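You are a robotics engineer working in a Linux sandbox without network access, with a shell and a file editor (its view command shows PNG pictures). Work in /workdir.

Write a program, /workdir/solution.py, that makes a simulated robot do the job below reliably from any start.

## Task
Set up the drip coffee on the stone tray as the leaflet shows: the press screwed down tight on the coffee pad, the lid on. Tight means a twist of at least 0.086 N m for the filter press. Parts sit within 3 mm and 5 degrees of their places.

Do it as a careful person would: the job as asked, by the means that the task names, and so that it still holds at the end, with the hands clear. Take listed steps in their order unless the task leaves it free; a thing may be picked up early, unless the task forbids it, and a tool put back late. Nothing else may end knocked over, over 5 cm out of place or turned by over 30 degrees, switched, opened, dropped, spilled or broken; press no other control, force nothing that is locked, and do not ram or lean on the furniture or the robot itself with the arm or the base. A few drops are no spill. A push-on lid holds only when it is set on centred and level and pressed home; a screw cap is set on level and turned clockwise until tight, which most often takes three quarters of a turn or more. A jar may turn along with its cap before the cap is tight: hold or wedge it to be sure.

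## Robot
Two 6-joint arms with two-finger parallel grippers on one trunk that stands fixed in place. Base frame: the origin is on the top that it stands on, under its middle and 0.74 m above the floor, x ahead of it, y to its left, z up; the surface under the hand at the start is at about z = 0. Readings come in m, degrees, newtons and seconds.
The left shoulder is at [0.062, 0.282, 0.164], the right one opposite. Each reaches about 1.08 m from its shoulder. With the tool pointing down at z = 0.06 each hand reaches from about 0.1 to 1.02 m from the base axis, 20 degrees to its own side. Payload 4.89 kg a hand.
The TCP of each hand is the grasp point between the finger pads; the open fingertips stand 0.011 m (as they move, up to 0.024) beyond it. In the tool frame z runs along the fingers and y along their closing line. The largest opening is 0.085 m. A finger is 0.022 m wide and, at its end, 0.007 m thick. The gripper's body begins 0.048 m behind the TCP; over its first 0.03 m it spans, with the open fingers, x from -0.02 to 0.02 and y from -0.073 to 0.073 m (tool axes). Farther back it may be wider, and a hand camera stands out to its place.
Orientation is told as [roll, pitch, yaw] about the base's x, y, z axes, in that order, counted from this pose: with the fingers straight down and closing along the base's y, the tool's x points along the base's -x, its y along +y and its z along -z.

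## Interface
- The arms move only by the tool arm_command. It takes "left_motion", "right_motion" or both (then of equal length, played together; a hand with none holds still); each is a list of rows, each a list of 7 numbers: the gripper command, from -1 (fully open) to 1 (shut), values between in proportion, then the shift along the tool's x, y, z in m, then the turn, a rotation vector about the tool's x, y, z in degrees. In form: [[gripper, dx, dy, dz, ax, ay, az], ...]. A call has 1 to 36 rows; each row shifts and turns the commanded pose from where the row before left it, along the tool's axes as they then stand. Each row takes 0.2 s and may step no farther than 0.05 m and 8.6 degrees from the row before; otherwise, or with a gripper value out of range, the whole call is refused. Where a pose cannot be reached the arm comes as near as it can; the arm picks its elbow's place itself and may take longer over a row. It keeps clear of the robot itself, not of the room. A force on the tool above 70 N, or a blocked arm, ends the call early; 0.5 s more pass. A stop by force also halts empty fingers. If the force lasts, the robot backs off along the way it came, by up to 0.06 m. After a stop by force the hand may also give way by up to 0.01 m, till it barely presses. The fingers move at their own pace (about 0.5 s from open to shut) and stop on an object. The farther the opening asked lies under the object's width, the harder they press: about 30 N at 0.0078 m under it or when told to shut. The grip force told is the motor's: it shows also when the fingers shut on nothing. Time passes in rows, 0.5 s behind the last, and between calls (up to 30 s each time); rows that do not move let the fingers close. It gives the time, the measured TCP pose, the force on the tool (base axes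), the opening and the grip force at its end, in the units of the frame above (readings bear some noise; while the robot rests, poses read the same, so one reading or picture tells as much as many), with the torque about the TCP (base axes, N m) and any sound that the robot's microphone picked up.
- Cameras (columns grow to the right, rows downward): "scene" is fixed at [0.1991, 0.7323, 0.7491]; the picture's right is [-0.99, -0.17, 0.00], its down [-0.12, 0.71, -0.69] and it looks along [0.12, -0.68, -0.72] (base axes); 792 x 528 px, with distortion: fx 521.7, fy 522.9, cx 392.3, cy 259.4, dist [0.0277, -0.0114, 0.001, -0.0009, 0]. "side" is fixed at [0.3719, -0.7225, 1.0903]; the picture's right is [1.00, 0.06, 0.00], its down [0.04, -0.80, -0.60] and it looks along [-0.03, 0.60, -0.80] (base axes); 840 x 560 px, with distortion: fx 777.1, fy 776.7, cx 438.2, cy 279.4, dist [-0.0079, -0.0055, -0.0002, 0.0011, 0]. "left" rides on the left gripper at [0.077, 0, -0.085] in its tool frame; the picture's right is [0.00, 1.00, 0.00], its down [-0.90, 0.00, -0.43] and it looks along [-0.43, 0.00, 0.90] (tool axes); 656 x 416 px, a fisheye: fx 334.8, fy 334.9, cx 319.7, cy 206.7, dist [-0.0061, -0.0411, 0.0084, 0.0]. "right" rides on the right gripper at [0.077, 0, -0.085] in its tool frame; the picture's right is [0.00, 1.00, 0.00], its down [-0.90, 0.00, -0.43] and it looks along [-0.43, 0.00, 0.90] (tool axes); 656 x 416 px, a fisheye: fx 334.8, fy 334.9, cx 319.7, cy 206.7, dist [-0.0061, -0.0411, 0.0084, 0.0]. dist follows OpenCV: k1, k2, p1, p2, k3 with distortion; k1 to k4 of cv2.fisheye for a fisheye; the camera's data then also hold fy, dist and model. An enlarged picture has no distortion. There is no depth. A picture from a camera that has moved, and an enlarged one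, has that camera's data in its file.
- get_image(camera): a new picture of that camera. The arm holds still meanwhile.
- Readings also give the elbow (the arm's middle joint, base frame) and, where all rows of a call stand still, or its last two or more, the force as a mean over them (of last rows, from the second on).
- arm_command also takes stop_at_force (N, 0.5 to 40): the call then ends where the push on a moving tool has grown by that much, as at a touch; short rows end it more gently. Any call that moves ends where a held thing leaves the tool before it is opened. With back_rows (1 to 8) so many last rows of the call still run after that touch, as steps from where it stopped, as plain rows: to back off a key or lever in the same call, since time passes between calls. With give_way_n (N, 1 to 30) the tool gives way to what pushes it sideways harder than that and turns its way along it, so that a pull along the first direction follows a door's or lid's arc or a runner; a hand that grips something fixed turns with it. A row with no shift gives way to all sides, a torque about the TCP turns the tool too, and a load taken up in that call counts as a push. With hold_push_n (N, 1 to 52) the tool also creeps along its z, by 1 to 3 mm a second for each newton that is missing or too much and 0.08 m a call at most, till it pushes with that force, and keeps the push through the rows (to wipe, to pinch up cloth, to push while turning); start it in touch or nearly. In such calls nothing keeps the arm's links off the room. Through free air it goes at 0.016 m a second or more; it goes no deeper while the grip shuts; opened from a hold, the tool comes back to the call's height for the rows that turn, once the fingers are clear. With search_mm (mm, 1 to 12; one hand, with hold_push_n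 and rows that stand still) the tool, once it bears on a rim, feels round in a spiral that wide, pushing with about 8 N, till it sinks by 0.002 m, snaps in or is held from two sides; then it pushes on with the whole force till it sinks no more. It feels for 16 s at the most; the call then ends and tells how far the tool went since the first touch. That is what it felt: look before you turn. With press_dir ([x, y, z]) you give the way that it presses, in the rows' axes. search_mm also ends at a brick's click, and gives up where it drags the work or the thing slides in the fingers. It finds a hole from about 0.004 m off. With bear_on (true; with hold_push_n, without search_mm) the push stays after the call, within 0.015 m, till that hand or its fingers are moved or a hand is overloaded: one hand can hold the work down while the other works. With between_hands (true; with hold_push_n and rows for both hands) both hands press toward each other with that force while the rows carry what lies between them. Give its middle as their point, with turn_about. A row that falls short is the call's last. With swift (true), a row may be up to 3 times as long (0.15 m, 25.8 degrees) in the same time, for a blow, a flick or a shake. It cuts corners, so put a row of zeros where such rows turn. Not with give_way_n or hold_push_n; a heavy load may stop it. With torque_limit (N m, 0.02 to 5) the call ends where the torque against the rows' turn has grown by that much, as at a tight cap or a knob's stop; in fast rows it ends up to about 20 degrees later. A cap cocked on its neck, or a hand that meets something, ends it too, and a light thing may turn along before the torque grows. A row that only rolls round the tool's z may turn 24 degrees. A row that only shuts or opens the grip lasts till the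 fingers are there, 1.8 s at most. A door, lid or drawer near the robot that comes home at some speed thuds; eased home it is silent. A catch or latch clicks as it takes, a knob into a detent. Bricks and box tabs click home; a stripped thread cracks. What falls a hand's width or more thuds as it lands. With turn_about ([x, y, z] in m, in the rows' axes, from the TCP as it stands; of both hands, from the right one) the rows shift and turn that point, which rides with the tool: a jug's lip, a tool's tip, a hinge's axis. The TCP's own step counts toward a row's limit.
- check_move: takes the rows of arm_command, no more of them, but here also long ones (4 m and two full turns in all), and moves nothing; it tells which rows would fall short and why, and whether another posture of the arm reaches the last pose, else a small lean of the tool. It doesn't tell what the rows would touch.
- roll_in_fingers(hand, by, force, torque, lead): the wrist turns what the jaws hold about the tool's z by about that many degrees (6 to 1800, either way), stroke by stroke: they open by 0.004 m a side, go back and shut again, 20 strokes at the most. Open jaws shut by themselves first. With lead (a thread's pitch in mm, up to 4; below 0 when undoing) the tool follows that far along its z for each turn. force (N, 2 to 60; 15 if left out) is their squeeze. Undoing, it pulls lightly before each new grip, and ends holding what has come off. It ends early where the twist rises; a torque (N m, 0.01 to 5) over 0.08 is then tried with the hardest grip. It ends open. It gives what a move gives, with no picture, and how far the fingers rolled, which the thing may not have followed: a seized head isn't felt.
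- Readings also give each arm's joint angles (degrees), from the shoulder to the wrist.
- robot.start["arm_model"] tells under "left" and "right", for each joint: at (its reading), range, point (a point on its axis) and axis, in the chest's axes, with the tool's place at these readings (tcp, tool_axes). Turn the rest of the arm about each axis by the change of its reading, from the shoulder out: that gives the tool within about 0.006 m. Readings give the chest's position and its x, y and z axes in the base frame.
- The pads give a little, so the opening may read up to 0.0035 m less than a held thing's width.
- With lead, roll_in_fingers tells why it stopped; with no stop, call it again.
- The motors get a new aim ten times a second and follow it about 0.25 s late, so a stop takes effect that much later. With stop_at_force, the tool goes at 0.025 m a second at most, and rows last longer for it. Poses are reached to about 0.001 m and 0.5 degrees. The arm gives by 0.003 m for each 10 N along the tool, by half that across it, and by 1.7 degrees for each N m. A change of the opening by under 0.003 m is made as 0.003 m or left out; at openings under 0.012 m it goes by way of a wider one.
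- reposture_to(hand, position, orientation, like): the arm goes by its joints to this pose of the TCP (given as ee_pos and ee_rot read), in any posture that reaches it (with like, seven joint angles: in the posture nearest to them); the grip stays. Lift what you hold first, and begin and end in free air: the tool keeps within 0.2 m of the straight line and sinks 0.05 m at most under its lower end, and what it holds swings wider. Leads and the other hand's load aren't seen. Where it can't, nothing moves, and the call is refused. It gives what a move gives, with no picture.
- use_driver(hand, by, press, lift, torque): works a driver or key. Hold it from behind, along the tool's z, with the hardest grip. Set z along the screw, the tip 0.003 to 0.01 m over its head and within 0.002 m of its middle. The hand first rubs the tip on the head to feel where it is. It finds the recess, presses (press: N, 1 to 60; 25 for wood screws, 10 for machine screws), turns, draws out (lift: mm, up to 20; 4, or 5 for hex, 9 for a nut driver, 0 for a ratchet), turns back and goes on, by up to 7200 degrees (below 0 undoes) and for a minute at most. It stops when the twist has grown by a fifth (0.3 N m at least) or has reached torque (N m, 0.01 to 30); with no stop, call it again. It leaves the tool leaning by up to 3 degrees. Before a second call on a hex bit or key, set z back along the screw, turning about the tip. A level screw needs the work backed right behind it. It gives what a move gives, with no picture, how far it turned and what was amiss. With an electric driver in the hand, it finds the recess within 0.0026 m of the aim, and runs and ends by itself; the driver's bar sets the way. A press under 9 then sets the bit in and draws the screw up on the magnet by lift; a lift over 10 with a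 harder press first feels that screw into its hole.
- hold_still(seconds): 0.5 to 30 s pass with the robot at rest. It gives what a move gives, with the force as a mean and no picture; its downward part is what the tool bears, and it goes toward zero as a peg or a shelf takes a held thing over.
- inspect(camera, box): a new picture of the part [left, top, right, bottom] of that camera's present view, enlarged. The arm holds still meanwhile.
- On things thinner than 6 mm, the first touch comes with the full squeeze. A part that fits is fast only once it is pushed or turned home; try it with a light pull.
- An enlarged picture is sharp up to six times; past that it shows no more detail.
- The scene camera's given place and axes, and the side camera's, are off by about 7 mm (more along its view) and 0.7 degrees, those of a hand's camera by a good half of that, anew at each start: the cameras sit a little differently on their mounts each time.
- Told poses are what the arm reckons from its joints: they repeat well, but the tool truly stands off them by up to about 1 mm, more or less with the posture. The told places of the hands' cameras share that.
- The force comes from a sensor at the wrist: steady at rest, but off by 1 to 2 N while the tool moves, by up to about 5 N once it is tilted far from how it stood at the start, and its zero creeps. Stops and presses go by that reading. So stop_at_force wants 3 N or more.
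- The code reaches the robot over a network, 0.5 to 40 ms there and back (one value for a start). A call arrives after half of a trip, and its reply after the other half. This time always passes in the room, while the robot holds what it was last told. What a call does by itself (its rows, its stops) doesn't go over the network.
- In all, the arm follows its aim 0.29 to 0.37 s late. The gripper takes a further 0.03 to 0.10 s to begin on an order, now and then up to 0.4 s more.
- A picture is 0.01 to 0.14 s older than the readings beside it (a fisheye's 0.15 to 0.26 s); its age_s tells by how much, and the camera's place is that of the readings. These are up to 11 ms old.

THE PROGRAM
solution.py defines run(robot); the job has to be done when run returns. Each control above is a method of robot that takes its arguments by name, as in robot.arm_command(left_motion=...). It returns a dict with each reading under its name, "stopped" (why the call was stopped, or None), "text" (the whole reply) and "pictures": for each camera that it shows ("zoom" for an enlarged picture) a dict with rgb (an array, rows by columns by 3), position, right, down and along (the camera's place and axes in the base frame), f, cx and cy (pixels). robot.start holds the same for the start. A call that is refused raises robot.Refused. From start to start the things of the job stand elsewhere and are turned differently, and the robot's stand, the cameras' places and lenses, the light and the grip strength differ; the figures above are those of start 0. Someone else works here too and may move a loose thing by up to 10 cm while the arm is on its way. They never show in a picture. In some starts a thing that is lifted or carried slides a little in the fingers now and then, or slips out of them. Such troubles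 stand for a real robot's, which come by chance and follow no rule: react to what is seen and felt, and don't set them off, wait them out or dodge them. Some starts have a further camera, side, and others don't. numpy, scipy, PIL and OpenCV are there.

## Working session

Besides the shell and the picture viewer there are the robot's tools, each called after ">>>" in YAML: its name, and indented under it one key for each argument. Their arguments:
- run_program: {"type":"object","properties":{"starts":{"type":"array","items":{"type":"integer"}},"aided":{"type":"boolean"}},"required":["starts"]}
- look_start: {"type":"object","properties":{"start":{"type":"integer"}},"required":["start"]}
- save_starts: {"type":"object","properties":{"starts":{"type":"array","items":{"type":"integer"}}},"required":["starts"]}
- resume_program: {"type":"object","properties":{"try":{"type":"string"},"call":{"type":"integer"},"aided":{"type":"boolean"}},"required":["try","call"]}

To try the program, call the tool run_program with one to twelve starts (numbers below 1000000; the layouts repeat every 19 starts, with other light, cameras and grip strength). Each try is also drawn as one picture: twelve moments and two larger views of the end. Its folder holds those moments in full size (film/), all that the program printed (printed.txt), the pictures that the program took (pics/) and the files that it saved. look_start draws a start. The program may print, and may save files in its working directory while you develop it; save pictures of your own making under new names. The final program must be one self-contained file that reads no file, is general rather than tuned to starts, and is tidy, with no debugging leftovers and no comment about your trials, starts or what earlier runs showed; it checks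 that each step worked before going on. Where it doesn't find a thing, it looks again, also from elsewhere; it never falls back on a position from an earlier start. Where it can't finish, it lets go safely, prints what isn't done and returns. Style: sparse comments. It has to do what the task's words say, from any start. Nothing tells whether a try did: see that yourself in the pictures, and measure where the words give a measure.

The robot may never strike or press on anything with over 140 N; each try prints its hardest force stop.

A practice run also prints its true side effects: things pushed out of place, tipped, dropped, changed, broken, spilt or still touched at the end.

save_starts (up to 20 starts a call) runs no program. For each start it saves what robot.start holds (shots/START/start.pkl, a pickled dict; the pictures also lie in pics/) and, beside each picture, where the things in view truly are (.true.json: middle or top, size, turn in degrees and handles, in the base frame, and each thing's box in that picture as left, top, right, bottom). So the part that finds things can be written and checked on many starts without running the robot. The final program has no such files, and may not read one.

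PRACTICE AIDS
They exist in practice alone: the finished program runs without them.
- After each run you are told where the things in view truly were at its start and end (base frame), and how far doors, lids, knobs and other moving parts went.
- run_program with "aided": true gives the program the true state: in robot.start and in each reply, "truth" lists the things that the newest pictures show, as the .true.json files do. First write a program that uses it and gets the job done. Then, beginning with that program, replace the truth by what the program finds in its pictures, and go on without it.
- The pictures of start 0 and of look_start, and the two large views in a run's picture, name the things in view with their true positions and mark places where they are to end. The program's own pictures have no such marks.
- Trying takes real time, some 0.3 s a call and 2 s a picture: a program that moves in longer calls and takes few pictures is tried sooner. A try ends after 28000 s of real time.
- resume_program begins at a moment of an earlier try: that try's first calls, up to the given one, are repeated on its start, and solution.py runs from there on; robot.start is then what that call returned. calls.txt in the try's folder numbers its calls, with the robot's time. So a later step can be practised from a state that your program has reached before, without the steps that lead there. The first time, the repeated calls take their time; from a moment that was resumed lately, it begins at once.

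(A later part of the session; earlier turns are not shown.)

```bash
cd /workdir; cat dev/p3_vision.py
```

```text
# ---------------------------------------------------------------- pictures

def camera_frame(shot):
    axes = np.stack([shot['right'], shot['down'], shot['along']], 1)
    return frame(Rotation.from_matrix(axes).as_matrix(), shot['position'])


def bend(lens, angle):
    """Distance from the picture's centre, in focal lengths, of a ray at this angle."""
    if 'dist' not in lens:
        return np.tan(np.minimum(angle, 1.5))
    angle = np.minimum(angle, 1.3)
    return angle * np.polyval([*lens['dist'][::-1], 1], angle ** 2)


def to_pixels(lens, points):
    radius = np.maximum(np.hypot(points[..., 0], points[..., 1]), 1e-9)
    scale = bend(lens, np.arctan2(radius, points[..., 2])) / radius
    return points[..., :2] * scale[..., None] * [lens['f'], lens.get('fy', lens['f'])] + [lens['cx'], lens['cy']]


def to_rays(lens, pixels):
    flat = (pixels - [lens['cx'], lens['cy']]) / [lens['f'], lens.get('fy', lens['f'])]
    radius = np.maximum(np.linalg.norm(flat, axis=1), 1e-9)
    angles = np.linspace(0, 1.3, 2000)
    angle = np.interp(radius, bend(lens, angles), angles)
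    return np.c_[flat * (np.sin(angle) / radius)[:, None], np.cos(angle)]


def edge_points(image, blur):
    """Sub-pixel edge points, and their normals, which point to the brighter side."""
    smooth = cv2.GaussianBlur(np.sqrt(image + 8), (0, 0), blur)
    gx, gy = cv2.Scharr(smooth, -1, 1, 0) / 32, cv2.Scharr(smooth, -1, 0, 1) / 32
    xx, xy, yy = (gx * gx).sum(2), (gx * gy).sum(2), (gy * gy).sum(2)
    strength = np.sqrt((xx + yy + np.hypot(xx - yy, 2 * xy)) / 2)
    angle = np.arctan2(*(cv2.GaussianBlur(v, (0, 0), 1.2) for v in (2 * xy, xx - yy))) / 2
    nx, ny = np.cos(angle), np.sin(angle)
    rows, columns = np.indices(strength.shape, dtype=np.float32)
    behind, before, after, beyond = (cv2.remap(strength, columns + s * nx, rows + s * ny, cv2.INTER_CUBIC,
                                               borderMode=cv2.BORDER_REPLICATE) for s in (-2.2, -1, 1, 2.2))
    foot = np.minimum(behind, beyond)
    sharp = strength - 1.7 * foot > 2.5 * np.percentile(strength, 35) + 0.008
    ridge = sharp & (strength > before) & (strength >= after)
    offset = (after - before)[ridge] / (2 * (2 * strength - before - after)[ridge])
    normals = np.c_[nx[ridge], ny[ridge]].astype(float)
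    rise = np.where((gx.sum(2) * nx + gy.sum(2) * ny)[ridge] > 0, 1, -1)
    return np.c_[columns[ridge], rows[ridge]] + offset[:, None] * normals, normals * rise[:, None]


class View:
    """A hand camera's picture, with its edges as rays in the camera's frame."""

    def __init__(self, shot, tool, mount, seat):
        self.lens, self.tool, self.mount, self.seat = shot, tool, mount, seat
        self.image = shot['rgb'].astype(np.float32)
        pixels, normals = edge_points(self.image, 0.7 if 'dist' in shot else 1.1)
        self.rays = to_rays(shot, pixels)
        self.across = unit(np.cross(self.rays, to_rays(shot, pixels + normals[:, ::-1] * [0.5, -0.5])))

    @cached_property
    def tree(self):
        return KDTree(np.concatenate([np.c_[self.rays, way * TWIST * self.across] for way in (1, -1)]))

    @property
    def camera(self):
        return self.tool @ self.mount @ self.seat

    def pixels(self, points):
        return to_pixels(self.lens, apply(inverse(self.camera), points))

    def sample(self, spots):
        """The colour at each pixel; NaN outside the picture."""
        where = [spots[..., 1].ravel(), spots[..., 0].ravel()]
        channels = [map_coordinates(self.image[..., c], where, order=1, cval=np.nan) for c in range(3)]
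        return np.stack(channels, -1).reshape(*spots.shape[:-1], 3)

    def on_level(self, pose, height, which=slice(None)):
        """Edges cast on a level of the pose's frame: points, and the normals of their planes of sight."""
        camera = inverse(pose) @ self.camera
        rays = self.rays[which] @ camera[:3, :3].T
        reach = (height - camera[2, 3]) / np.minimum(rays[:, 2], -0.05)
        return camera[:2, 3] + rays[:, :2] * reach[:, None], self.across[which] @ camera[:3, :3].T


# ---------------------------------------------------------------- round things

SECTORS = 72
GRAIN = 0.3 * MM


def misfit(view, pose, circle, which):
    """The edges' distances from the circle, across the line of sight."""
    points, normals = view.on_level(pose, circle.height, which)
    return (np.hypot(*points.T) - circle.radius) * np.hypot(*normals.T[:2])


def edges_along(view, pose, circle, reach, parallel, among=None):
    """The edges within reach that run along the circle, nearest first, and their sectors."""
    among = np.arange(len(view.rays)) if among is None else among
    points, normals = view.on_level(pose, circle.height, among)
    radius, scale = np.hypot(*points.T) + 1e-9, np.hypot(*normals.T[:2]) + 1e-9
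    distance = np.abs(radius - circle.radius) * scale
    outward = (points * normals[:, :2]).sum(1) / (radius * scale)
    good = np.flatnonzero((distance < reach) & (np.abs(outward) > parallel) & (outward * circle.bright <= 0)
                          & (np.sign(outward) * normals[:, 2] < circle.rise))
    good = good[np.argsort(distance[good])]
    return among[good], np.arctan2(*points[good].T) / (2 * np.pi) * SECTORS // 1


def nearest_edges(view, pose, circle, reach, among):
    edges, sectors = edges_along(view, pose, circle, reach, 0.97, among)
    return edges[np.unique(sectors, return_index=True)[1]]


def centres(views, pose, circles, span, cell):
    """Likely places in the pose's plane, best first: each edge votes for the circles' centre."""
    bins = np.arange(-span - cell / 2, span + cell, cell)
    votes = np.zeros((len(bins) - 1,) * 2, np.float32)
    for view, circle in product(views, circles):
        points, normals = view.on_level(pose, circle.height)
        spokes = circle.radius * normals[:, :2] / (np.hypot(*normals.T[:2])[:, None] + 1e-9)
        for way in (circle.bright,) if circle.bright else (1, -1):
            votes += np.histogram2d(*(points + way * spokes)[-way * normals[:, 2] < circle.rise].T, [bins, bins])[0]
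    votes = cv2.GaussianBlur(votes, (0, 0), 1) - cv2.GaussianBlur(votes, (0, 0), 3)
    peaks = np.argwhere((votes == cv2.dilate(votes, np.ones((5, 5)))) & (votes > 0))
    for peak in peaks[np.argsort(-votes[tuple(peaks.T)])]:
        yield pose @ shift(*(bins[peak] + cell / 2))


class Fit:
    """Lays a part's circles on a view's edges. Its state is the pose's change, in units of the slack."""

    def __init__(self, view, circles, pose, slack):
        self.view, self.circles = view, circles
        self.rim = shift(z=circles[0].height)
        self.pose, self.slack = pose, np.array([*slack, 0], float)
        self.near = [edges_along(view, pose, circle, 0.01, 0.7)[0] for circle in self.circles]

    def at(self, state):
        return stepped(self.pose @ self.rim, np.r_[state, 0] * self.slack) @ inverse(self.rim)

    def linear(self, state, chosen):
        """The chosen edges' distances from their circles, and how these change with the state."""
        poses = [self.at(state + step) for step in np.r_[np.zeros((1, 5)), 0.01 * np.eye(5)]]
        errors = np.array([np.concatenate([misfit(self.view, pose, circle, which)
                                           for circle, which in zip(self.circles, chosen)]) for pose in poses])
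        return errors[0], (errors[1:] - errors[0]).T * 100

    def matches(self, state, reach):
        pose = self.at(state)
        return [nearest_edges(self.view, pose, circle, reach, near) for circle, near in zip(self.circles, self.near)]

    def settle(self, state, reaches):
        """The best state near the given one, and the share of each circle that the edges bear out."""
        for reach in reaches:
            error, slope = (part / reach for part in self.linear(state, self.matches(state, reach)))
            weighted = 4 * slope.T / (1 + 6 * error ** 2)
            state = state - np.linalg.solve(weighted @ slope + np.eye(5), weighted @ error + state)
        return state, np.array([len(edges) / SECTORS for edges in self.matches(state, reaches[-1])])

    def leads(self, trials=3000, keep=3):
        """Promising states: each trial passes the circles through five edges drawn at random."""
        chosen = [edges_along(self.view, self.pose, circle, 0.006, 0.95, near)[0][::2]
                  for circle, near in zip(self.circles, self.near)]
        error, slope = (part.astype(np.float32) / GRAIN for part in self.linear(np.zeros(5), chosen))
        if len(error) < 20:
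            return []
        drawn = np.random.default_rng(0).integers(len(error), size=(trials, 5))
        rows = slope[drawn]
        states = -np.linalg.solve(rows.mT @ rows + 0.1 * np.eye(5), rows.mT @ error[drawn][..., None])[..., 0]
        for width, count in ((2, 60), (2, 60), (1.5, 40), (1, 30), (1, 30), (0.7, 30)):
            weights = np.maximum(0, 1 - ((error + states.astype(np.float32) @ slope.T) / (1.5 * width)) ** 2) ** 2
            best = np.argsort((states ** 2).sum(1) - weights.sum(1))[:count]
            weighted = weights[best, None] * slope.T
            states = -np.linalg.solve(weighted @ slope + np.eye(5), weighted @ error[:, None])[..., 0]
        distinct = [state for i, state in enumerate(states)
                    if all(np.abs((state - other) @ slope.T).mean() > 1 for other in states[:i])]
        return distinct[:keep]


def dark_dots(view, pose, span):
    """The middles of the small holes that show on the level of the press's disc, as points in the base frame."""
    steps = np.arange(-span, span, 0.15 * MM)
    points = apply(pose, np.stack([*np.meshgrid(steps, steps), np.full((len(steps),) * 2, DISC_TOP)], -1))
    grey = np.nan_to_num(view.sample(view.pixels(points)).mean(-1))
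    # The second term brings out holes that glare has nearly washed out.
    light = cv2.GaussianBlur(np.log(grey + 20) - 0.35 * np.log(262 - grey), (0, 0), 3)
    xx, yy, xy = (cv2.Sobel(light, -1, dx, dy) / 4 for dx, dy in ((2, 0), (0, 2), (1, 1)))
    hollow, oblong = (xx + yy) / 2, np.hypot((xx - yy) / 2, xy)
    return points[(hollow == cv2.dilate(hollow, np.ones((9, 9)))) & (hollow > 0.005) & (oblong < 0.35 * hollow)]


def on_holes(view, dots, pose):
    """The press's pose, refined so that its rings of holes pass through the dots, and the share that do."""
    def errors(step):
        into = inverse(stepped(pose, [*step[:3] * MM, *step[3:], 0]) @ shift(z=DISC_TOP))
        eye, points = apply(into, view.camera[:3, 3]), apply(into, dots)
        radii = np.hypot(*(eye + (points - eye) * eye[2] / (eye[2] - points[:, 2:])).T[:2])
        return np.r_[(radii - HOLE_RINGS[np.abs(radii[:, None] - HOLE_RINGS).argmin(1)]) / MM, step / 100]

    step = np.zeros(5)
    for scale in (0.6, 0.1):
        step = least_squares(errors, step, loss='cauchy', f_scale=scale, max_nfev=8).x
    return stepped(pose, [*step[:3] * MM, *step[3:], 0]), (np.abs(errors(step)[:-5]) < 0.2).sum() / HOLE_COUNT


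def locate(view, part, guess, span, lift, tilt):
    """The part's pose in a close picture, and the share of its features that the picture bears out.

    It may stand span to the side of the guess, and be lifted and tilted by about the amounts given."""
    best, most = (guess, 0), 0
    dots = dark_dots(view, guess, part.radius + span) if part is PRESS else None
    levels = [guess @ shift(z=-sunk) for sunk in np.arange(0, 3 * lift, 0.007)]
    for start in chain(levels, *(islice(centres([view], level, part.circles, span, MM), 2) for level in levels)):
        fit = Fit(view, part.circles, start, [0.006, 0.006, lift, tilt, tilt])
        for lead in [np.zeros(5), *fit.leads()]:
            state, shares = fit.settle(lead, GRAIN * np.array([3, 2, 1.5, 1, 1]))
            pose, share = fit.at(state), shares.mean()
            if part is PRESS:
                pose, holes = on_holes(view, dots, pose)
                share = np.sqrt(holes * max(holes, share))
            mark = share - ((step_between(guess, pose)[2:5] / [lift, tilt, tilt]) ** 2).sum() / 100
            if mark > most:
                best, most = (pose, share), mark
    return best


def levelled(part, pose):
    """Takes a tilt of a few degrees for noise."""
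    if tilt_of(pose) > 3:
        return pose
    height = part.circles[0].height
    return upright(*(apply(pose, [0, 0, height]) - [0, 0, height]), yaw_of(pose))


def ring(radius, height, count=16):
    angles = np.arange(count) * 2 * np.pi / count
    return np.c_[radius * np.cos(angles), radius * np.sin(angles), np.full(count, height)]


def outline(part, margin=0.0):
    radius = part.radius + margin
    return np.r_[ring(radius, 0), ring(radius, part.height)]


def contrast_round(view, part, pose, corners):
    """Along the outline of a convex piece of the part: how much darker it is inside than outside."""
    hull = cv2.convexHull(view.pixels(apply(pose, corners)).astype(np.float32))[:, 0]
    hull = np.r_[hull, hull[:1]]
    run = np.r_[0, np.cumsum(np.linalg.norm(np.diff(hull, axis=0), axis=1))]
    spots = np.stack([np.interp(np.linspace(0, run[-1], 49)[1:], run, hull[:, i]) for i in range(2)], 1)
    outward = (np.roll(spots, -1, 0) - np.roll(spots, 1, 0))[:, ::-1] * [0.3, -0.3]
    outside, inside = (np.log(view.sample(spots + side * outward).mean(-1) + 15) for side in (1, -1))
    contrast = np.clip(np.nan_to_num(outside - inside) / 0.3, -1, 1)
    if part is CHAMBER:
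        mouth = view.pixels(apply(pose, ring(part.radius + MM, part.height))).astype(np.float32)
        contrast[[cv2.pointPolygonTest(mouth, tuple(spot), False) > 0 for spot in spots]] = 0
    return contrast


def turned_to_match(view, part, pose, twist):
    """The pose, turned about its axis so that the part's black pieces lie where the view shows them; or None."""
    def score(yaw):
        return np.mean([contrast_round(view, part, pose @ turn(z=yaw), piece) for piece in part.dark])

    best = max(range(-twist, twist, 3), key=score)
    yaws = best + np.arange(-6, 6.1, 0.5)
    scores = np.array([score(yaw) for yaw in yaws])
    weights = np.maximum(scores - 0.7 * scores.max(), 0)
    return pose @ turn(z=yaws @ weights / weights.sum()) if scores.max() > 0.1 else None


def squared_up(views, tray):
    """The tray's pose, turned about its ring so that its sides lie on edges in the views; or None."""
    yaws = np.arange(-90, 90, 0.5)
    votes = np.zeros(len(yaws))
    for view in views:
        points, normals = view.on_level(tray, TRAY_SIZE[2])
        near = np.linalg.norm(points, axis=1) < np.hypot(*TRAY_SIZE[:2]) / 2
        points, normals = points[near], normals[near, :2] / np.hypot(*normals[near].T[:2])[:, None]
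        for i, yaw in enumerate(yaws):
            axes = turn(z=yaw)[:2, :2]
            inset = (np.abs(points @ axes) - TRAY_SIZE[:2] / 2) / 0.002
            votes[i] += (np.exp(-inset ** 2) * (np.abs(normals @ axes) > 0.99)).sum()
    return tray @ turn(z=yaws[np.argmax(votes)]) if votes.max() > 4 * np.median(votes) + 20 else None


def mount_from(sightings):
    """Where the camera really sits, from views of the tray's ring; also the ring's place and the misfit."""
    seen = [apply(inverse(view.tool @ view.mount) @ pose, [0, 0, TRAY.height]) for view, pose in sightings]

    def misses(state):
        mount = stepped(np.eye(4), state[:6])
        places = [apply(view.tool @ mount, point) for (view, _), point in zip(sightings, seen)]
        return (np.array(places) - [*state[6:], TRAY.height]) / MM

    def errors(state):
        return np.r_[(misses(state) * [1, 1, 0.5]).ravel(), state[:3] * 30, state[3:6] * 0.3]

    state = least_squares(errors, [0] * 6 + list(sightings[0][1][:2, 3]), x_scale='jac').x
    return stepped(np.eye(4), state[:6]), state[6:], np.abs(misses(state)).max() * MM


# ---------------------------------------------------------------- the table from above

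def tints(view, points):
    """Brightness, redness and blueness at the points, as logarithms, against the table's."""
    table = np.array(list(product(np.arange(0.1, 0.45, 0.02), np.arange(-0.4, 0.5, 0.02), [0])))
    ratio = np.log((view.sample(view.pixels(points)) + 5) / (np.nanmedian(view.sample(view.pixels(table)), 0) + 5))
    return ratio @ np.array([[0, 1, 0], [1, -1, 0], [0, -1, 1]]).T


def find_leaflet(views):
    """The pose of the middle of the leaflet's foot, with x pointing under it, or None."""
    depth, width, height = LEAFLET_SIZE
    slope = np.array([depth, 0, height]) / np.hypot(depth, height)
    along, up = np.linspace(-0.45, 0.45, 8) * width, np.linspace(0.02, 0.12, 4)

    def border(inset):
        foot = [inset * (slope if inset > 0 else np.array([1, 0, 0])) + [0, y, 0] for y in along]
        return foot + [s * slope + [0, side * (width / 2 - inset), 0] for s in up for side in (1, -1)]

    best, spans = np.array([0.55, 0, 0]), np.array([0.25, 0.5, 20])
    for counts, inset in (((26, 34, 7), 0.025), ((9, 9, 9), 0.01), ((9, 9, 9), 0.004)):
        trials = best + np.array(list(product(*(np.linspace(-1, 1, n) for n in counts)))) * spans
        poses = np.array([upright(x, y, 0, yaw) for x, y, yaw in trials])
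        points = np.einsum('nij,skj->nski', poses[:, :3, :3], [border(inset), border(-inset)])
        seen = np.array([tints(view, points + poses[:, None, None, :3, 3]) for view in views])
        paper = np.where(seen[..., 0] > -0.5, np.clip(seen[..., 2] / 0.1, 0, 1), np.nan)
        score = np.nan_to_num(paper[:, :, 0] - paper[:, :, 1]).mean(2).sum(0)
        best, spans = trials[np.argmax(score)], 2.5 * spans / np.array(counts)
    return upright(best[0], best[1], 0, best[2]) if score.max() > 0.3 else None


def find_table_edge(views):
    """How far the table reaches to the left, or None."""
    xs, ys = np.arange(0.2, 0.5, 0.02), np.arange(0.48, 1.1, 0.005)
    seen = np.array([tints(view, np.stack(np.meshgrid(xs, ys, [0]), -1)) for view in views])
    foreign = np.clip(np.linalg.norm(seen / [0.7, 0.1, 0.12], axis=-1), 0, 1)
    score = np.nan_to_num(foreign[:, 4:] - foreign[:, :-4]).mean((2, 3)).sum(0)
    return ys[np.argmax(score > 0.6 * score.max()) + 3] if score.max() > 0.6 else None


def find_parts(views, parts, is_free):
    """Where the parts stand on the table, as far as the views tell."""
    sightings = []
    for part in parts:
        spots = filter(is_free, centres(views, upright(0.3, 0.05), part.rims, 0.65, 2 * MM))
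        for spot in islice(spots, 10):
            marks = []
            for view in views:
                fit = Fit(view, part.rims, spot, [2 * MM, 2 * MM, 0, 0, 0])
                state, shares = fit.settle(np.zeros(5), MM * np.array([5, 3, 2, 1.4, 0.9]))
                pose = fit.at(state)
                tint = np.median(tints(view, apply(pose, ring(*part.patch))), 0)
                odd = np.nan_to_num(np.linalg.norm((tint - part.tint) / [0.7, 0.1, 0.12]), nan=9)
                marks.append((shares.mean() + shares.max()) / 2 / (1 + odd ** 2 / 3))
            sightings.append((np.mean(sorted(marks)[-2:]), part, spot))
    found = {}
    for mark, part, spot in sorted(sightings, key=lambda sighting: -sighting[0]):
        if mark > 0.2 and part not in found and all(
                apart(spot, at) > part.radius + other.radius - 0.005 for other, at in found.items()):
            found[part] = spot
    return found


# ---------------------------------------------------------------- parts in any position

TWIST = 0.02  # the weight of an edge's direction against its place


def spots_for(views, circles, rests):
    """Likely poses, best first: each rest is a pose that may be shifted over the table. Each edge votes."""
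    cell = 3 * MM
    bins = np.arange(-0.15, 0.75, cell), np.arange(-0.7, 0.8, cell)
    peaks = []
    for rest in rests:
        spots = []
        for view in views:
            eye = view.camera[:3, 3]
            rays, normals = np.array([view.rays, view.across])[:, ::2] @ view.camera[:3, :3].T
            spokes = unit(normals - np.outer(normals @ rest[:3, 2], rest[:3, 2]))
            for circle, way in product(circles, (1, -1)):
                rim = apply(rest, [0, 0, circle.height]) + way * circle.radius * spokes
                spots.append(eye + rays * (rim[:, 2:] - eye[2]) / np.minimum(rays[:, 2:], -0.05) - rim)
        votes = np.histogram2d(*np.concatenate(spots).T[:2], bins)[0]
        votes = cv2.GaussianBlur(votes, (0, 0), 0.8) - cv2.GaussianBlur(votes, (0, 0), 2.5)
        for i, j in np.argwhere((votes == cv2.dilate(votes, np.ones((7, 7)))) & (votes > 0.15 * votes.max())):
            peaks.append((votes[i, j], bins[0][i] + cell / 2, bins[1][j] + cell / 2, rest))
    return (shift(x, y) @ rest for _, x, y, rest in sorted(peaks, key=lambda peak: -peak[0]))


def contour(shape, eye):
    """Points and tangents of the circles, and of the wall's outline as seen from the eye."""
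    points, wall = [ring(circle.radius, circle.height, 36) for circle in shape.circles], shape.wall
    tangents = [np.cross([0, 0, 1], each) for each in points]
    for side in (1, -1) * (wall is not None):
        angle = np.arctan2(eye[1], eye[0]) + side * np.arccos(min(1, wall[0, 0] / np.hypot(*eye[:2])))
        points.append(wall[:, [0, 0, 1]] * [np.cos(angle), np.sin(angle), 1])
        tangents.append(np.gradient(points[-1], axis=0))
    return np.concatenate(points), np.concatenate(tangents)


def laid_on(views, shape, pose):
    """The share of the contour that lies on edges in the views, at the best pose near the given one; and that pose."""
    for reach in (0.016, 0.012, 0.009, 0.007, 0.005, 0.004, 0.004):
        rows, shares = [], []
        for view in views:
            into = inverse(view.camera) @ pose
            points, tangents = contour(shape, inverse(into)[:3, 3])
            at = apply(into, points)
            across = unit(np.cross(at, tangents @ into[:3, :3].T))
            gaps, edges = view.tree.query(np.c_[unit(at), TWIST * across], distance_upper_bound=reach)
            met = gaps < reach
            normals = view.across[edges[met] % len(view.rays)]
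            errors, normals = (at[met] * normals).sum(1), normals @ into[:3, :3]
            rows.append(np.c_[normals, np.radians(np.cross(points[met], normals)), errors] / MM)
            shares.append(met.mean())
        *slope, error = np.concatenate(rows).T
        weighted = slope / (1 + (error / (150 * reach)) ** 2)
        stiffness = np.diag([1e6] * 3 + [0.3] * 3)
        pose = stepped(pose, -np.linalg.solve(weighted @ np.transpose(slope) + stiffness, weighted @ error))
    heading = np.degrees(np.arctan2(pose[1, 2], pose[0, 2]))
    return np.mean(sorted(shares)[-3:]), upright(*pose[:3, 3], heading) @ turn(y=tilt_of(pose))


def likely_poses(views, shape, levels, is_free, trials):
    """Shares and poses, best first, of the shape resting on one of the levels."""
    rests = [shift(z=level) @ rest for level in levels for rest in shape.rests]
    fits = [(0, spot) for spot in islice(filter(is_free, spots_for(views, shape.circles, rests)), trials)]
    for best in (trials, 5, 3, 2):
        fits[:best] = sorted((laid_on(views, shape, pose) for _, pose in fits[:best]), key=lambda fit: -fit[0])
    return fits
```

```bash
cd /workdir; cat dev/p4_job.py
```

```text
# ---------------------------------------------------------------- the job

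VANTAGES = [(0.3, 0.32, -90), (0.38, 0.36, 0), (0.38, 0.06, 0), (0.3, 0.06, -90)]
RING_VIEWS = [(-110, 0, 0.215), (-60, 28, 0.25), (-30, 0, 0.3), (40, 0, 0.215), (60, 28, 0.25), (110, 0, 0.215),
              (0, 25, 0.3), (150, 0, 0.25), (0, -15, 0.3), (-150, 0, 0.25), (75, 0, 0.3), (-75, 0, 0.3)]
TIGHT, FIRM = 0.12, 0.2  # N m: the least twist that is accepted, and the one aimed at
SCREWED_DOWN = 25.5 * MM  # the press's foot above the chamber's, at most
PLAY = 2.5 * MM  # how far the chamber slides before the glass follows


def base_of(part):
    """The part that this one is centred on."""
    return STACK[min(STACK.index(part) - 1, STACK.index(CHAMBER))]


def grasp_on(part, side=1, lean=0):
    """The tool's pose in the part's frame, before any turn about the part's axis."""
    reach, height = part.pinch
    tips = shift(0, side * reach, height) @ DOWN @ turn(x=side * part.roll) @ turn(y=lean)
    return tips @ shift(z=-fingertip(part.jaws[2]))


def askew(chamber, tray):
    """The turn that would bring the chamber's knobs in line with the tray."""
    return wrap(yaw_of(tray) - yaw_of(chamber), 180)


def yaws_for(part):
    """How the hand may be turned against the part: the knobs and the wing narrow the choice."""
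    if part is CHAMBER:
        return [end + aside for end in (0, 180) for aside in range(-40, 41, 20)]
    return (0, 180) if part is PRESS else range(0, 360, 15)


def straight_on(hand, point):
    """The tool's yaw above this point with the last joint in the middle of its range."""
    x, y = (point[:2] - SHOULDER[:2] * [1, SIDE[hand]])
    return np.degrees(np.arctan2(y, x) + SIDE[hand] * np.arcsin(min(1, ASIDE / np.hypot(x, y))))


class Job:
    def __init__(self, robot):
        self.rig, self.room = Rig(robot), Room()
        self.planner = Planner(self.rig, self.room)
        self.places = self.room.places
        self.stacked = [TRAY]
        self.hand = 'left'
        self.view = None
        self.oriented = self.tight = self.in_line = False
        self.failures = 0

    # -------- looking

    def overlook(self, hand, vantages, height=0.45):
        views = []
        for x, y, yaw in vantages:
            if self.planner.work_at(hand, looking_at((x, y, 0), yaw, CAMERA_SLANT, height)):
                self.hand = hand
                views.append(self.rig.picture(hand))
        return views

    def survey(self, attempt):
        """Views of the whole table, from a little elsewhere with each attempt."""
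        dx, dy, turned = [(0, 0, 0), (-0.09, 0.07, 25), (0.04, -0.08, -30)][attempt % 3]
        views = []
        for hand in (self.hand, OTHER[self.hand]):
            side = SIDE[hand]
            views += self.overlook(hand, [(x + dx, 0.05 + side * (y + dy), side * (yaw + turned))
                                          for x, y, yaw in VANTAGES])
        return views

    def is_free(self, spot, without):
        """Whether a part could be at this spot, given where the others are."""
        return self.room.could_stand(spot) and all(
            apart(spot, at) > other.radius + 0.015 for other, at in self.places.items() if other not in without)

    def spot_parts(self, views, parts):
        """Notes where the views show those parts standing; returns the ones found."""
        found = find_parts(views, parts, lambda spot: self.is_free(spot, parts)) if views else {}
        for part, pose in found.items():
            turned = squared_up(views, pose) if part is TRAY else None
            self.places[part] = pose if turned is None else turned
        return found

    def get_bearings(self):
        for hand in SIDE:
            self.rig.go(hand, raised(self.rig.aim[hand], 0.38), 1)
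        views = []
        for attempt in range(3):
            views += self.survey(attempt)
            if views:
                self.room.table_edge = find_table_edge(views) or self.room.table_edge
                self.room.leaflet = find_leaflet(views)
            if self.room.leaflet is not None and TRAY in self.spot_parts(views, STACK):
                break
        else:
            raise Lost('the tray or the leaflet was not found')
        first = self.hand
        self.calibrate(first)
        ring_at = self.places[TRAY]
        self.calibrate(OTHER[first])
        if apart(ring_at, self.places[TRAY]) < 0.003:
            self.rig.offset[self.hand] = shift(*(ring_at - self.places[TRAY])[:3, 3])
            self.rig.aim[self.hand] = self.rig.pose(self.hand)
            self.places[TRAY] = ring_at
        self.spot_parts(views, STACK[1:])
        self.oriented = True

    def calibrate(self, hand):
        """Finds how the hand's camera really sits by looking at the tray's ring from all round."""
        for attempt in range(1, 5):
            tray, sightings = self.places[TRAY], []
            centre = apply(tray, [0, 0, TRAY.height])
            for yaw, pitch, distance in RING_VIEWS:
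                pose = looking_at(centre, straight_on(hand, centre) + yaw, pitch, distance, 22)
                if len(sightings) < 6 and self.planner.work_at(hand, pose):
                    self.hand = hand
                    view = self.rig.picture(hand, apply(tray, outline(TRAY, 0.02)))
                    seen, share = locate(view, TRAY, tray, 0.025, 0.012, 2)
                    if share < 0.7:
                        self.spot_parts(self.survey(attempt), STACK)
                        break
                    sightings.append((view, seen))
            if len(sightings) >= 4:
                mount, centre, miss = mount_from(sightings)
                if miss < 1.5 * MM:
                    self.rig.mount[hand][:] = mount
                    self.places[TRAY] = upright(*centre, 0, yaw_of(tray))
                    return
        raise Trouble(f'the {hand} camera could not be checked against the tray')

    def sweeps(self, part):
        """Views round the part's last place, then of the whole table, with the parts to look for in them."""
        if part in self.places:
            x, y = self.places[part][:2, 3]
            ahead = straight_on(self.hand, self.places[part][:3, 3])
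            near = [(x + 0.05, y, ahead), (x - 0.04, y + 0.06, ahead + 70), (x - 0.04, y - 0.06, ahead - 70)]
            yield self.overlook(self.hand, near, 0.4), [part]
        for attempt in range(3):
            yield self.survey(attempt), STACK[len(self.stacked):]

    def leads(self, part):
        """Places where the part may be, in any position, on the table or on the tray."""
        if part in self.places:
            yield self.places[part]
        for views, parts in self.sweeps(part):
            if part in self.spot_parts(views, parts):
                yield self.places[part]
            for shape in shapes_of(part) if views else ():
                fits = likely_poses(views, shape, (0, TRAY_SIZE[2]), lambda spot: self.is_free(spot, [part]), 300)
                poses = [pose for _, pose in fits]
                yield from islice((pose for i, pose in enumerate(poses)
                                   if all(apart(pose, other) > 0.05 for other in poses[:i])), 2)

    def examine(self, part, lead):
        """Looks at a place from four sides; returns the part's pose there, or None."""
        def is_possible(spot):
            buried = apart(spot, self.places[TRAY]) < 0.04 and spot[2, 3] < self.stacked[-1].seat - 0.01
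            return not buried and self.is_free(spot, [part, *self.stacked])

        middle = apply(lead, [0, 0, part.height / 2])
        box = middle + list(product((-0.065, 0.065), (-0.065, 0.065), (-0.03, 0.03)))
        views = []
        for hand, turned in product((self.hand, OTHER[self.hand]), (-135, -45, 45, 135, 0, 90, -90)):
            pose = looking_at(middle, straight_on(hand, middle) + turned, -16, 0.29, 15)
            if len(views) < 4 and self.planner.work_at(hand, pose):
                self.hand = hand
                views.append(self.rig.picture(hand, box))
        levels = {0, TRAY_SIZE[2] / 2, TRAY_SIZE[2], GLASS.seat, round(lead[2, 3], 2)}
        fits = [(*fit, shape) for shape in shapes_of(part) if len(views) > 1
                for fit in likely_poses(views, shape, levels, is_possible, 40)]
        share, pose, shape = max(fits, key=lambda fit: fit[0], default=(0, None, None))
        return levelled(part, pose) if fits and share > shape.enough else None

    def search(self, part):
        for lead in self.leads(part):
            pose = self.examine(part, lead)
            if pose is not None:
                self.places[part] = pose
                return
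        raise Lost(f'the {part.name} was not found')

    def look(self, hand, part, guess, span=0.012, lift=0.002, tilt=2, twist=90):
        """The part's pose from a close picture, or None if it isn't seen near the guess."""
        self.view = self.rig.picture(hand, apply(guess, outline(part, span + 0.003)))
        return self.measure(part, guess, span, lift, tilt, twist)

    def measure(self, part, guess, span=0.012, lift=0.004, tilt=4, twist=90):
        pose, share = locate(self.view, part, guess, span, lift, tilt)
        if share < (0.25 if part is BOWL else 0.38):
            return None
        shows_yaw = part is CHAMBER or part is PRESS and self.rig.opening(self.hand) > 0.012
        turned = turned_to_match(self.view, part, pose, twist) if shows_yaw else None
        return pose if turned is None else turned

    def look_down(self, hand, part, slant=25):
        """Goes above a part of the stack and measures it anew."""
        top = apply(self.places[part], [0, 0, part.height])
        top[2] = max(top[2], self.stack_top())
        yaw = yaw_of(self.rig.aim[hand] @ DOWN) if self.rig.aim[hand][2, 3] < 0.45 else straight_on(hand, top)
        for turned in (0, 45, -45, 90, -90, 135, -135):
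            if self.planner.bring(hand, looking_at(top, yaw + turned, 0, 0.17, slant)):
                pose = self.look(hand, part, self.places[part], 0.012, 0.004, 4)
                if pose is not None:
                    self.places[part] = levelled(part, pose)
                    return self.places[part]
        return None

    def stack_top(self):
        return max(part.seat + part.height for part in self.stacked)

    def check_tray(self):
        """Measures from above how the tray is turned."""
        x, y = self.places[TRAY][:2, 3]
        for hand, turned in product((self.hand, OTHER[self.hand]), (0, 60, -60)):
            views = self.overlook(hand, [(x, y, straight_on(hand, np.array([x, y])) + turned)], 0.5)
            pose = squared_up(views, self.places[TRAY])
            if pose is not None:
                self.places[TRAY] = pose
                return
        raise Trouble("the tray's edges were not seen")

    # -------- picking and placing

    def whim(self, *option):
        """A little chance among the costs, so that a step that has failed is tried another way."""
        return Random(f'{self.failures} {option}').uniform(0, 1.5 * self.failures)

    def target(self, part):
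        """Where the part belongs: on the one below it, drawn a little toward the tray's axis."""
        base, tray = self.places[base_of(part)], self.places[TRAY]
        nudge = (tray - base)[:2, 3] / 2 if base_of(part) is not CHAMBER else np.zeros(2)
        nudge *= min(1, 0.6 * MM / (np.linalg.norm(nudge) + 1e-9))
        return upright(*(base[:2, 3] + nudge), base[2, 3] + part.seat - base_of(part).seat, yaw_of(tray))

    def over(self, part, target, held):
        """The tool's poses for setting a part down: aside for a look, above the target, and down."""
        down = target @ inverse(held)
        above = shift(z=max(self.stack_top() - target[2, 3], 0) + 0.012) @ down
        aside = shift(*(0.7 * (target[:3, 3] - apply(down, CAMERA_AT))[:2]), 0.008) @ above
        if part is PAD:
            tips = apply(down, [[x, 0, fingertip(part.jaws[2])] for x in (0.011, -0.011)])
            down = shift(z=max(0, self.stack_top() + 2 * MM - tips[:, 2].min())) @ down
        return raised(aside, above[2, 3]), raised(above, down[2, 3] + 0.015), down

    def placings(self, hand, part, held):
        """The turns about the stack's axis with which the hand can set the part down, best first."""
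        options, target = [], self.target(part)
        for yaw in range(0, 360, 180 if part is CHAMBER else 20):
            aside, above, down = self.over(part, target @ turn(z=yaw), held)
            gap = min(self.planner.clearance(hand, down, part.jaws[3], without=[part, *self.stacked[1:]]),
                      *(self.planner.clearance(hand, pose, part.jaws[2], (part, held), [part, *self.stacked])
                        for pose in (aside, above)))
            if gap > 0:
                options.append((self.planner.effort(hand, down) - 300 * min(gap, 0.02), yaw))
        return [yaw for _, yaw in sorted(options)]

    def grasps(self, part):
        """The ways to take the part, best first, as hand, pose above it and pose on it."""
        options, place = [], self.places[part]
        for leans in ((0,), (12, -12), (25, -25)):
            for hand, side, lean in product(SIDE, (1, -1) if part.pinch[0] else (1,), leans):
                grasp = grasp_on(part, side, lean)
                cost = abs(lean) / 4 + (hand != self.hand)
                cost += 0 if self.placings(hand, part, inverse(grasp)) else 30
                for yaw in yaws_for(part):
                    on = place @ turn(z=yaw) @ grasp
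                    back = max(part.height - part.pinch[1] + 0.04, CRUISE + 0.03 - on[2, 3])
                    above = shift(*back * place[:3, 2]) @ on
                    without = [part, *self.stacked[1:]] if apart(place, self.places[TRAY]) < 0.015 else [part]
                    gap = min(self.planner.clearance(hand, pose, part.jaws[0], without=without)
                              for pose in (on, blend(on, above, 0.4), above))
                    if gap > -0.005:
                        effort = self.planner.effort(hand, above) + self.whim(hand, side, lean, yaw)
                        effort += abs(wrap(yaw, 180)) / 10 if part is CHAMBER else 0
                        options.append((cost + effort - 400 * min(gap, 0.015), hand, above, on))
            options.sort(key=lambda option: option[0])
            if len(options) > 3 and options[3][0] < 0:
                break
        return [option[1:] for option in options]

    def approach(self, part):
        """Brings a hand above the part and makes sure that the part is there."""
        looked_from = None
        for _ in range(6):
            if part in FALLEN and tilt_of(self.places[part]) > 50:
                self.stand_up(part)
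                self.search(part)
                continue
            for hand, above, on in self.grasps(part)[:40]:
                if self.planner.work_at(hand, above, on):
                    break
            else:
                raise Trouble(f'no hand can get at the {part.name}')
< truncated lines 297-354 >
....work_at(hand, *self.over(part, self.target(part) @ turn(z=yaw), held)):
                break
        else:
            raise Trouble(f'the {hand} hand cannot bring the {part.name} to its place')
        pose = self.look(hand, base, self.places[base])
        if pose is not None:
            self.places[base] = levelled(base, pose)
        if base in (BOWL, GLASS, PLATE) and (pose is None or self.fault(base) > 0.9):
            self.stacked.remove(base)
        if pose is None or base not in self.stacked:
            raise Trouble(f'the {base.name} is not where it was')
        target = self.target(part) @ turn(z=yaw)
        for _ in range(4):
            above = self.over(part, target, held)[1]
            rig.go(hand, above, 0.3)
            held = self.check_load(hand)
            _, better, down = self.over(part, target, held)
            if strides(line(above, better), 0.003, 3) > 1:
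                continue
            rig.go(hand, better, 0.1)
            rig.feel(hand, shift(z=MM if part is PLATE else -1.5 * MM) @ down, 3, 0.013)
            if rig.pose(hand)[2, 3] < down[2, 3] + (7 if part is PRESS else 2.5) * MM:
                break
        else:
            raise Trouble(f'the {part.name} does not go down into its place')
        self.places[part], planner.load[hand] = target, None
        self.let_go(hand, part)

    # -------- mishaps

    def landings(self, hand, part, held):
        """The tool's poses that set a load on a free spot of the table, with its tilt; the most upright first."""
        spots = sorted(product(np.arange(0.2, 0.5, 0.04), np.arange(-0.36, 0.37, 0.04)), key=lambda spot: abs(
            spot[1]) / 10 - min(0.12, self.room.gap(np.array([[*spot, 0.01, 0]]), [part])))
        for tilt in range(0, 50, 8):
            down = shift(z=part.radius * np.sin(np.radians(tilt))) @ turn(y=tilt) @ inverse(held)
            balls = moved_balls(down, hand_balls(0.07))
            short = max(0, 0.003 - (balls[:, 2] - balls[:, 3]).min())
            for spot, yaw in product(spots[:10] * bool(short < 0.008), range(0, 360, 30)):
                pose = upright(*spot, short, yaw) @ down
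                if min(self.planner.clearance(hand, pose @ shift(z=-back), 0.07, without=[part])
                       for back in (0, 0.06)) > 0.012:
                    yield tilt, pose

    def put_aside(self, hand):
        """Sets the load on a free spot; failing that, on whatever is under it."""
        rig, (part, held) = self.rig, self.planner.load[hand]
        for _, down in islice(self.landings(hand, part, held), 30):
            if self.planner.work_at(hand, shift(z=CRUISE + 0.03) @ down, down):
                break
        else:
            down = shift(z=-(rig.aim[hand] @ held)[2, 3]) @ rig.aim[hand]
        rig.feel(hand, shift(z=-MM) @ down, 4, 0.008)
        self.note_release(hand)
        rig.grip(hand, min(OPEN, rig.opening(hand) + 0.016))
        rig.go(hand, rig.aim[hand] @ shift(z=-0.06), 0.25)

    def note_release(self, hand):
        part, held = self.planner.load[hand]
        self.places[part], self.planner.load[hand] = upright(*(self.rig.pose(hand) @ held)[:2, 3]), None

    def hoists(self, part):
        """The ways to take a fallen part, best first: the hand leans over its top, to turn it upright."""
        options, place, waist = [], self.places[part], FALLEN[part].waist
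        for hand, lean, camera in product(SIDE, (45, 35, 25, 12, 0), (0, 180)):
            tips = place @ shift(z=waist.height) @ turn(y=lean - tilt_of(place)) @ turn(z=camera) @ DOWN
            on = tips @ shift(z=0.009 - fingertip(2 * waist.radius))
            gap = min(self.planner.clearance(hand, on @ shift(z=-back), 2 * waist.radius + 0.014, without=[part])
                      for back in (0, 0.04, 0.08))
            if gap > -0.012:
                for tilt, _ in islice(self.landings(hand, part, inverse(on) @ place), 1):
                    cost = (tilt + abs(lean - 40)) / 10 + self.planner.effort(hand, on) + self.whim(hand, lean, camera)
                    options.append((cost - 400 * min(gap, 0.015), hand, on))
        return [option[1:] for option in sorted(options, key=lambda option: option[0])]

    def stand_up(self, part):
        rig, width = self.rig, 2 * FALLEN[part].waist.radius
        for hand, on in self.hoists(part):
            if self.planner.work_at(hand, on @ shift(z=-0.08), on):
                break
        else:
            raise Trouble(f'no hand can get at the fallen {part.name}')
        self.hand = hand
        rig.grip(hand, width + 0.014)
        if rig.feel(hand, on) and np.linalg.norm((rig.pose(hand) - on)[:3, 3]) > 0.005:
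            raise Trouble(f'the fingers met something on their way to the fallen {part.name}')
        if abs(rig.grip(hand, width - 0.012) - width) > 0.006:
            raise Trouble(f'the fingers did not close on the fallen {part.name}')
        self.planner.load[hand] = part, inverse(rig.pose(hand)) @ self.places.pop(part)
        self.planner.rise(hand, rig.aim[hand][2, 3] + CRUISE + 0.03)
        self.put_aside(hand)

    def recover(self):
        """Lifts the hands and empties them without dropping anything."""
        rig, load = self.rig, self.planner.load
        rig.rest(1)
        for hand in SIDE:
            if load[hand] and rig.opening(hand) < rig.jaws[hand] + 1.5 * MM:
                self.note_release(hand)
            if not load[hand] and rig.aim[hand][2, 3] < 0.25:
                rig.grip(hand, min(OPEN, rig.opening(hand) + 0.012))
            self.planner.rise(hand, 0.25)
            if load[hand]:
                self.put_aside(hand)

    # -------- the steps

    def fault(self, part):
        """How far the part is from its place, as a share of what the task allows."""
        pose, target = self.places[part], self.target(part)
        faults = [apart(pose, target) / 0.003, abs(pose[2, 3] - target[2, 3]) / 0.003, tilt_of(pose) / 5]
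        if part is CHAMBER:
            faults.append(abs(askew(pose, target)) / 5)
        return max(faults)

    def is_home(self, part):
        """Looks whether the part sits in its place. The pad and the press settle only with the screwing."""
        if part not in self.places or apart(self.places[part], self.target(part)) > 0.03:
            return False
        self.places[part] = self.target(part)
        inside = part in (PAD, PRESS)
        allowed = 2 if inside else 0.65 if self.failures < 5 and part is not LID else 0.9
        return self.look_down(self.hand, part, 5 if inside else 25) is not None and self.fault(part) < allowed

    def add(self, part):
        if part is CHAMBER:
            self.check_tray()
        if not (self.failures and self.is_home(part)):
            if self.failures or part not in self.places:
                self.search(part)
            self.set_down(self.pick_up(part))
            if not self.is_home(part):
                raise Trouble(f'the {part.name} did not come to rest in its place')
        self.stacked.append(part)

    def next_step(self):
        part = STACK[len(self.stacked)]
        if not self.oriented:
            return 'surveying the table', self.get_bearings
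        if part is LID and not self.tight:
            return 'screwing down the press', self.screw_press
        if part is LID and not self.in_line:
            return 'lining up the chamber', self.straighten
        return f'placing the {part.name}', lambda: self.add(part)

    def build(self):
        """Takes the steps in the leaflet's order, repeating those that fail."""
        tries, troubled = Counter(), False
        while LID not in self.stacked:
            name, step = self.next_step()
            self.failures = tries[name]
            tries[name] += 1
            if self.failures > 7:
                raise Trouble(f'{name} failed too often')
            try:
                if troubled:
                    self.recover()
                step()
                troubled = False
            except Lost:
                raise
            except Trouble as trouble:
                print(trouble)
                troubled = True

    # -------- screwing

    def holds(self):
        """Ways to hold the chamber from the side, best first, with the turning hand's lowest yaw."""
        options, yaws = [], np.arange(-180, 180, 15)
        inside = [PLATE, CHAMBER, PAD, PRESS]
        for holder in SIDE:
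            turner = OTHER[holder]
            tools = [upright(*self.places[PRESS][:3, 3], yaw) @ grasp_on(PRESS) for yaw in yaws]
            alone = [self.planner.clearance(turner, tool, 0.034, without=inside) for tool in tools]
            sweep = [arm_balls(turner, tool, 0.034)[8:] if gap > 0 else None for tool, gap in zip(tools, alone)]
            for end, aside, dip, camera in product((0, 180), range(-32, 33, 8), (0, 8, 16), (1, -1)):
                hold = (self.places[CHAMBER] @ shift(z=0.04) @ turn(z=end + aside) @ DOWN
                        @ turn(y=camera * (90 - dip)) @ shift(z=-0.007))
                gap = min(self.planner.clearance(holder, hold @ shift(z=-back), OPEN, without=inside)
                          for back in (0, 0.06))
                if gap > 0:
                    balls = arm_balls(holder, hold, 0.06)
                    gaps = [-1 if arm is None else min(free, ball_gap(balls, arm), ball_gap(balls[-20:], arm) - 0.028)
                            for arm, free in zip(sweep, alone)]
                    windows = [np.roll(gaps, -i)[:13].min() for i in range(len(yaws))]
                    if max(windows) > 0:
                        cost = abs(aside) / 20 + self.planner.effort(holder, hold) / 2 + self.whim(end, aside, dip)
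                        cost -= 400 * min(gap, 0.02) + 400 * min(max(windows), 0.02)
                        options.append((cost, holder, hold, yaws[np.argmax(windows)]))
        return [option[1:] for option in sorted(options, key=lambda option: option[0])]

    def screw_press(self):
        """One hand holds the chamber, which would otherwise turn along, and the other turns the press."""
        rig = self.rig
        self.look_inside()
        for holder, hold, low in self.holds():
            if self.planner.work_at(holder, hold @ shift(z=-0.06), hold):
                break
        else:
            raise Trouble('no hand can hold the chamber')
        self.hand = OTHER[holder]
        rig.grip(holder, OPEN)
        try:
            if rig.feel(holder, hold):
                raise Trouble('the fingers met something on their way to the chamber')
            if abs(rig.grip(holder, CHAMBER.jaws[1]) - CHAMBER.jaws[2]) > 0.004:
                raise Trouble('the fingers did not close on the chamber')
            if self.look_down(self.hand, PRESS, 5) is None:
                raise Trouble('the press was not seen in the chamber')
            self.turn_press(self.hand, low)
            self.tight = True
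        finally:
            rig.grip(holder, OPEN)
            with suppress(Trouble):
                self.planner.draw_back(self.hand)
            rig.feel(holder, hold @ shift(z=-0.06), 10)

    def look_inside(self):
        """Measures the chamber and the press in it."""
        self.planner.park(OTHER[self.hand])
        chamber = self.look_down(self.hand, CHAMBER, 5)
        press = None if chamber is None else self.measure(PRESS, upright(*chamber[:2, 3], PRESS.seat - MM))
        if press is None:
            raise Trouble('the press was not seen in the chamber')
        self.places[PRESS] = levelled(PRESS, press)

    def straighten(self):
        """Slides and turns the chamber into line if the screwing has moved it."""
        rig, tray = self.rig, self.places[TRAY]
        for slack in np.minimum(2, 1 + (self.failures + np.arange(4)) / 4):
            self.look_inside()
            chamber = self.places[CHAMBER]
            if (self.places[PRESS] - chamber)[2, 3] > SCREWED_DOWN:
                self.tight = False
                raise Trouble('the press did not go down on the pad')
            if apart(chamber, tray) < 1.2 * MM * slack and abs(askew(chamber, tray)) < 2 * slack:
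                self.in_line = True
                return
            hand = self.take_hold(CHAMBER)
            chamber = self.places[CHAMBER]
            home = upright(*tray[:2, 3], 0, askew(chamber, tray)) @ shift(*-chamber[:2, 3]) @ rig.aim[hand]
            # Beyond their play, plate and glass were dragged along: a shrinking circle brings each to the middle.
            rows = 70 if apart(chamber, tray) > PLAY else 0
            way = [shift(*turn(z=45 * row)[:2, 0] * row * 0.055 * MM) @ home for row in range(rows, -1, -1)]
            rig.send(hand, spaced(line(rig.aim[hand], way[0]), MM, 2) + way, True)
            self.let_go(hand, CHAMBER)
        raise Trouble('the chamber does not stay in line')

    def turn_press(self, hand, low):
        """Turns the press by half turns, with the tool's yaw between low + 180 and low, until it is tight."""
        rig, press = self.rig, self.places[PRESS]
        left = (yaw_of(press) - low) % 180
        on = upright(*press[:3, 3], low + left) @ grasp_on(PRESS)
        if not self.planner.bring(hand, shift(z=0.045) @ on, on):
            raise Trouble('no hand can get at the press')
        try:
            rig.grip(hand, 0.034)
            rig.feel(hand, on)
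            for _ in range(14):
                zero = rig.read(hand, 'torque')[2]
                if abs(rig.grip(hand, 0) - PRESS.jaws[2]) > 0.003:
                    raise Trouble("the fingers did not close on the press's wing")
                rig.send(hand, [rig.aim[hand] @ shift(z=MM)], True)
                while left > 1:
                    turned, snug = rig.roll(hand, left, 12, torque_limit=TIGHT)
                    left -= turned
                    for needed in (FIRM, FIRM, FIRM, TIGHT) * snug:
                        left -= rig.roll(hand, 4, 2)[0]
                        rig.rest()
                        if rig.read(hand, 'torque')[2] - zero > needed:
                            return
                rig.grip(hand, 0.034)
                rig.send(hand, [rig.aim[hand] @ shift(z=-MM)], True)
                left -= rig.roll(hand, -180, 23)[0]
            raise Trouble('the press turns without getting tight')
        finally:
            rig.grip(hand, 0.034)
            rig.go(hand, shift(z=0.06) @ rig.aim[hand], 0.25)

    def withdraw(self):
        with suppress(Trouble):
            self.recover()
        for hand in SIDE:
            with suppress(Trouble):
                self.planner.park(hand)


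def run(robot):
    job = Job(robot)
    try:
        job.build()
        print('the drip coffee is set up')
    except (Trouble, robot.Refused) as trouble:
        undone = [f'placing the {part.name}' for part in STACK if part not in job.stacked]
        print(f'{trouble}; not done:', ', '.join(undone + ['screwing down the press'] * (not job.tight)))
    finally:
        job.withdraw()
```

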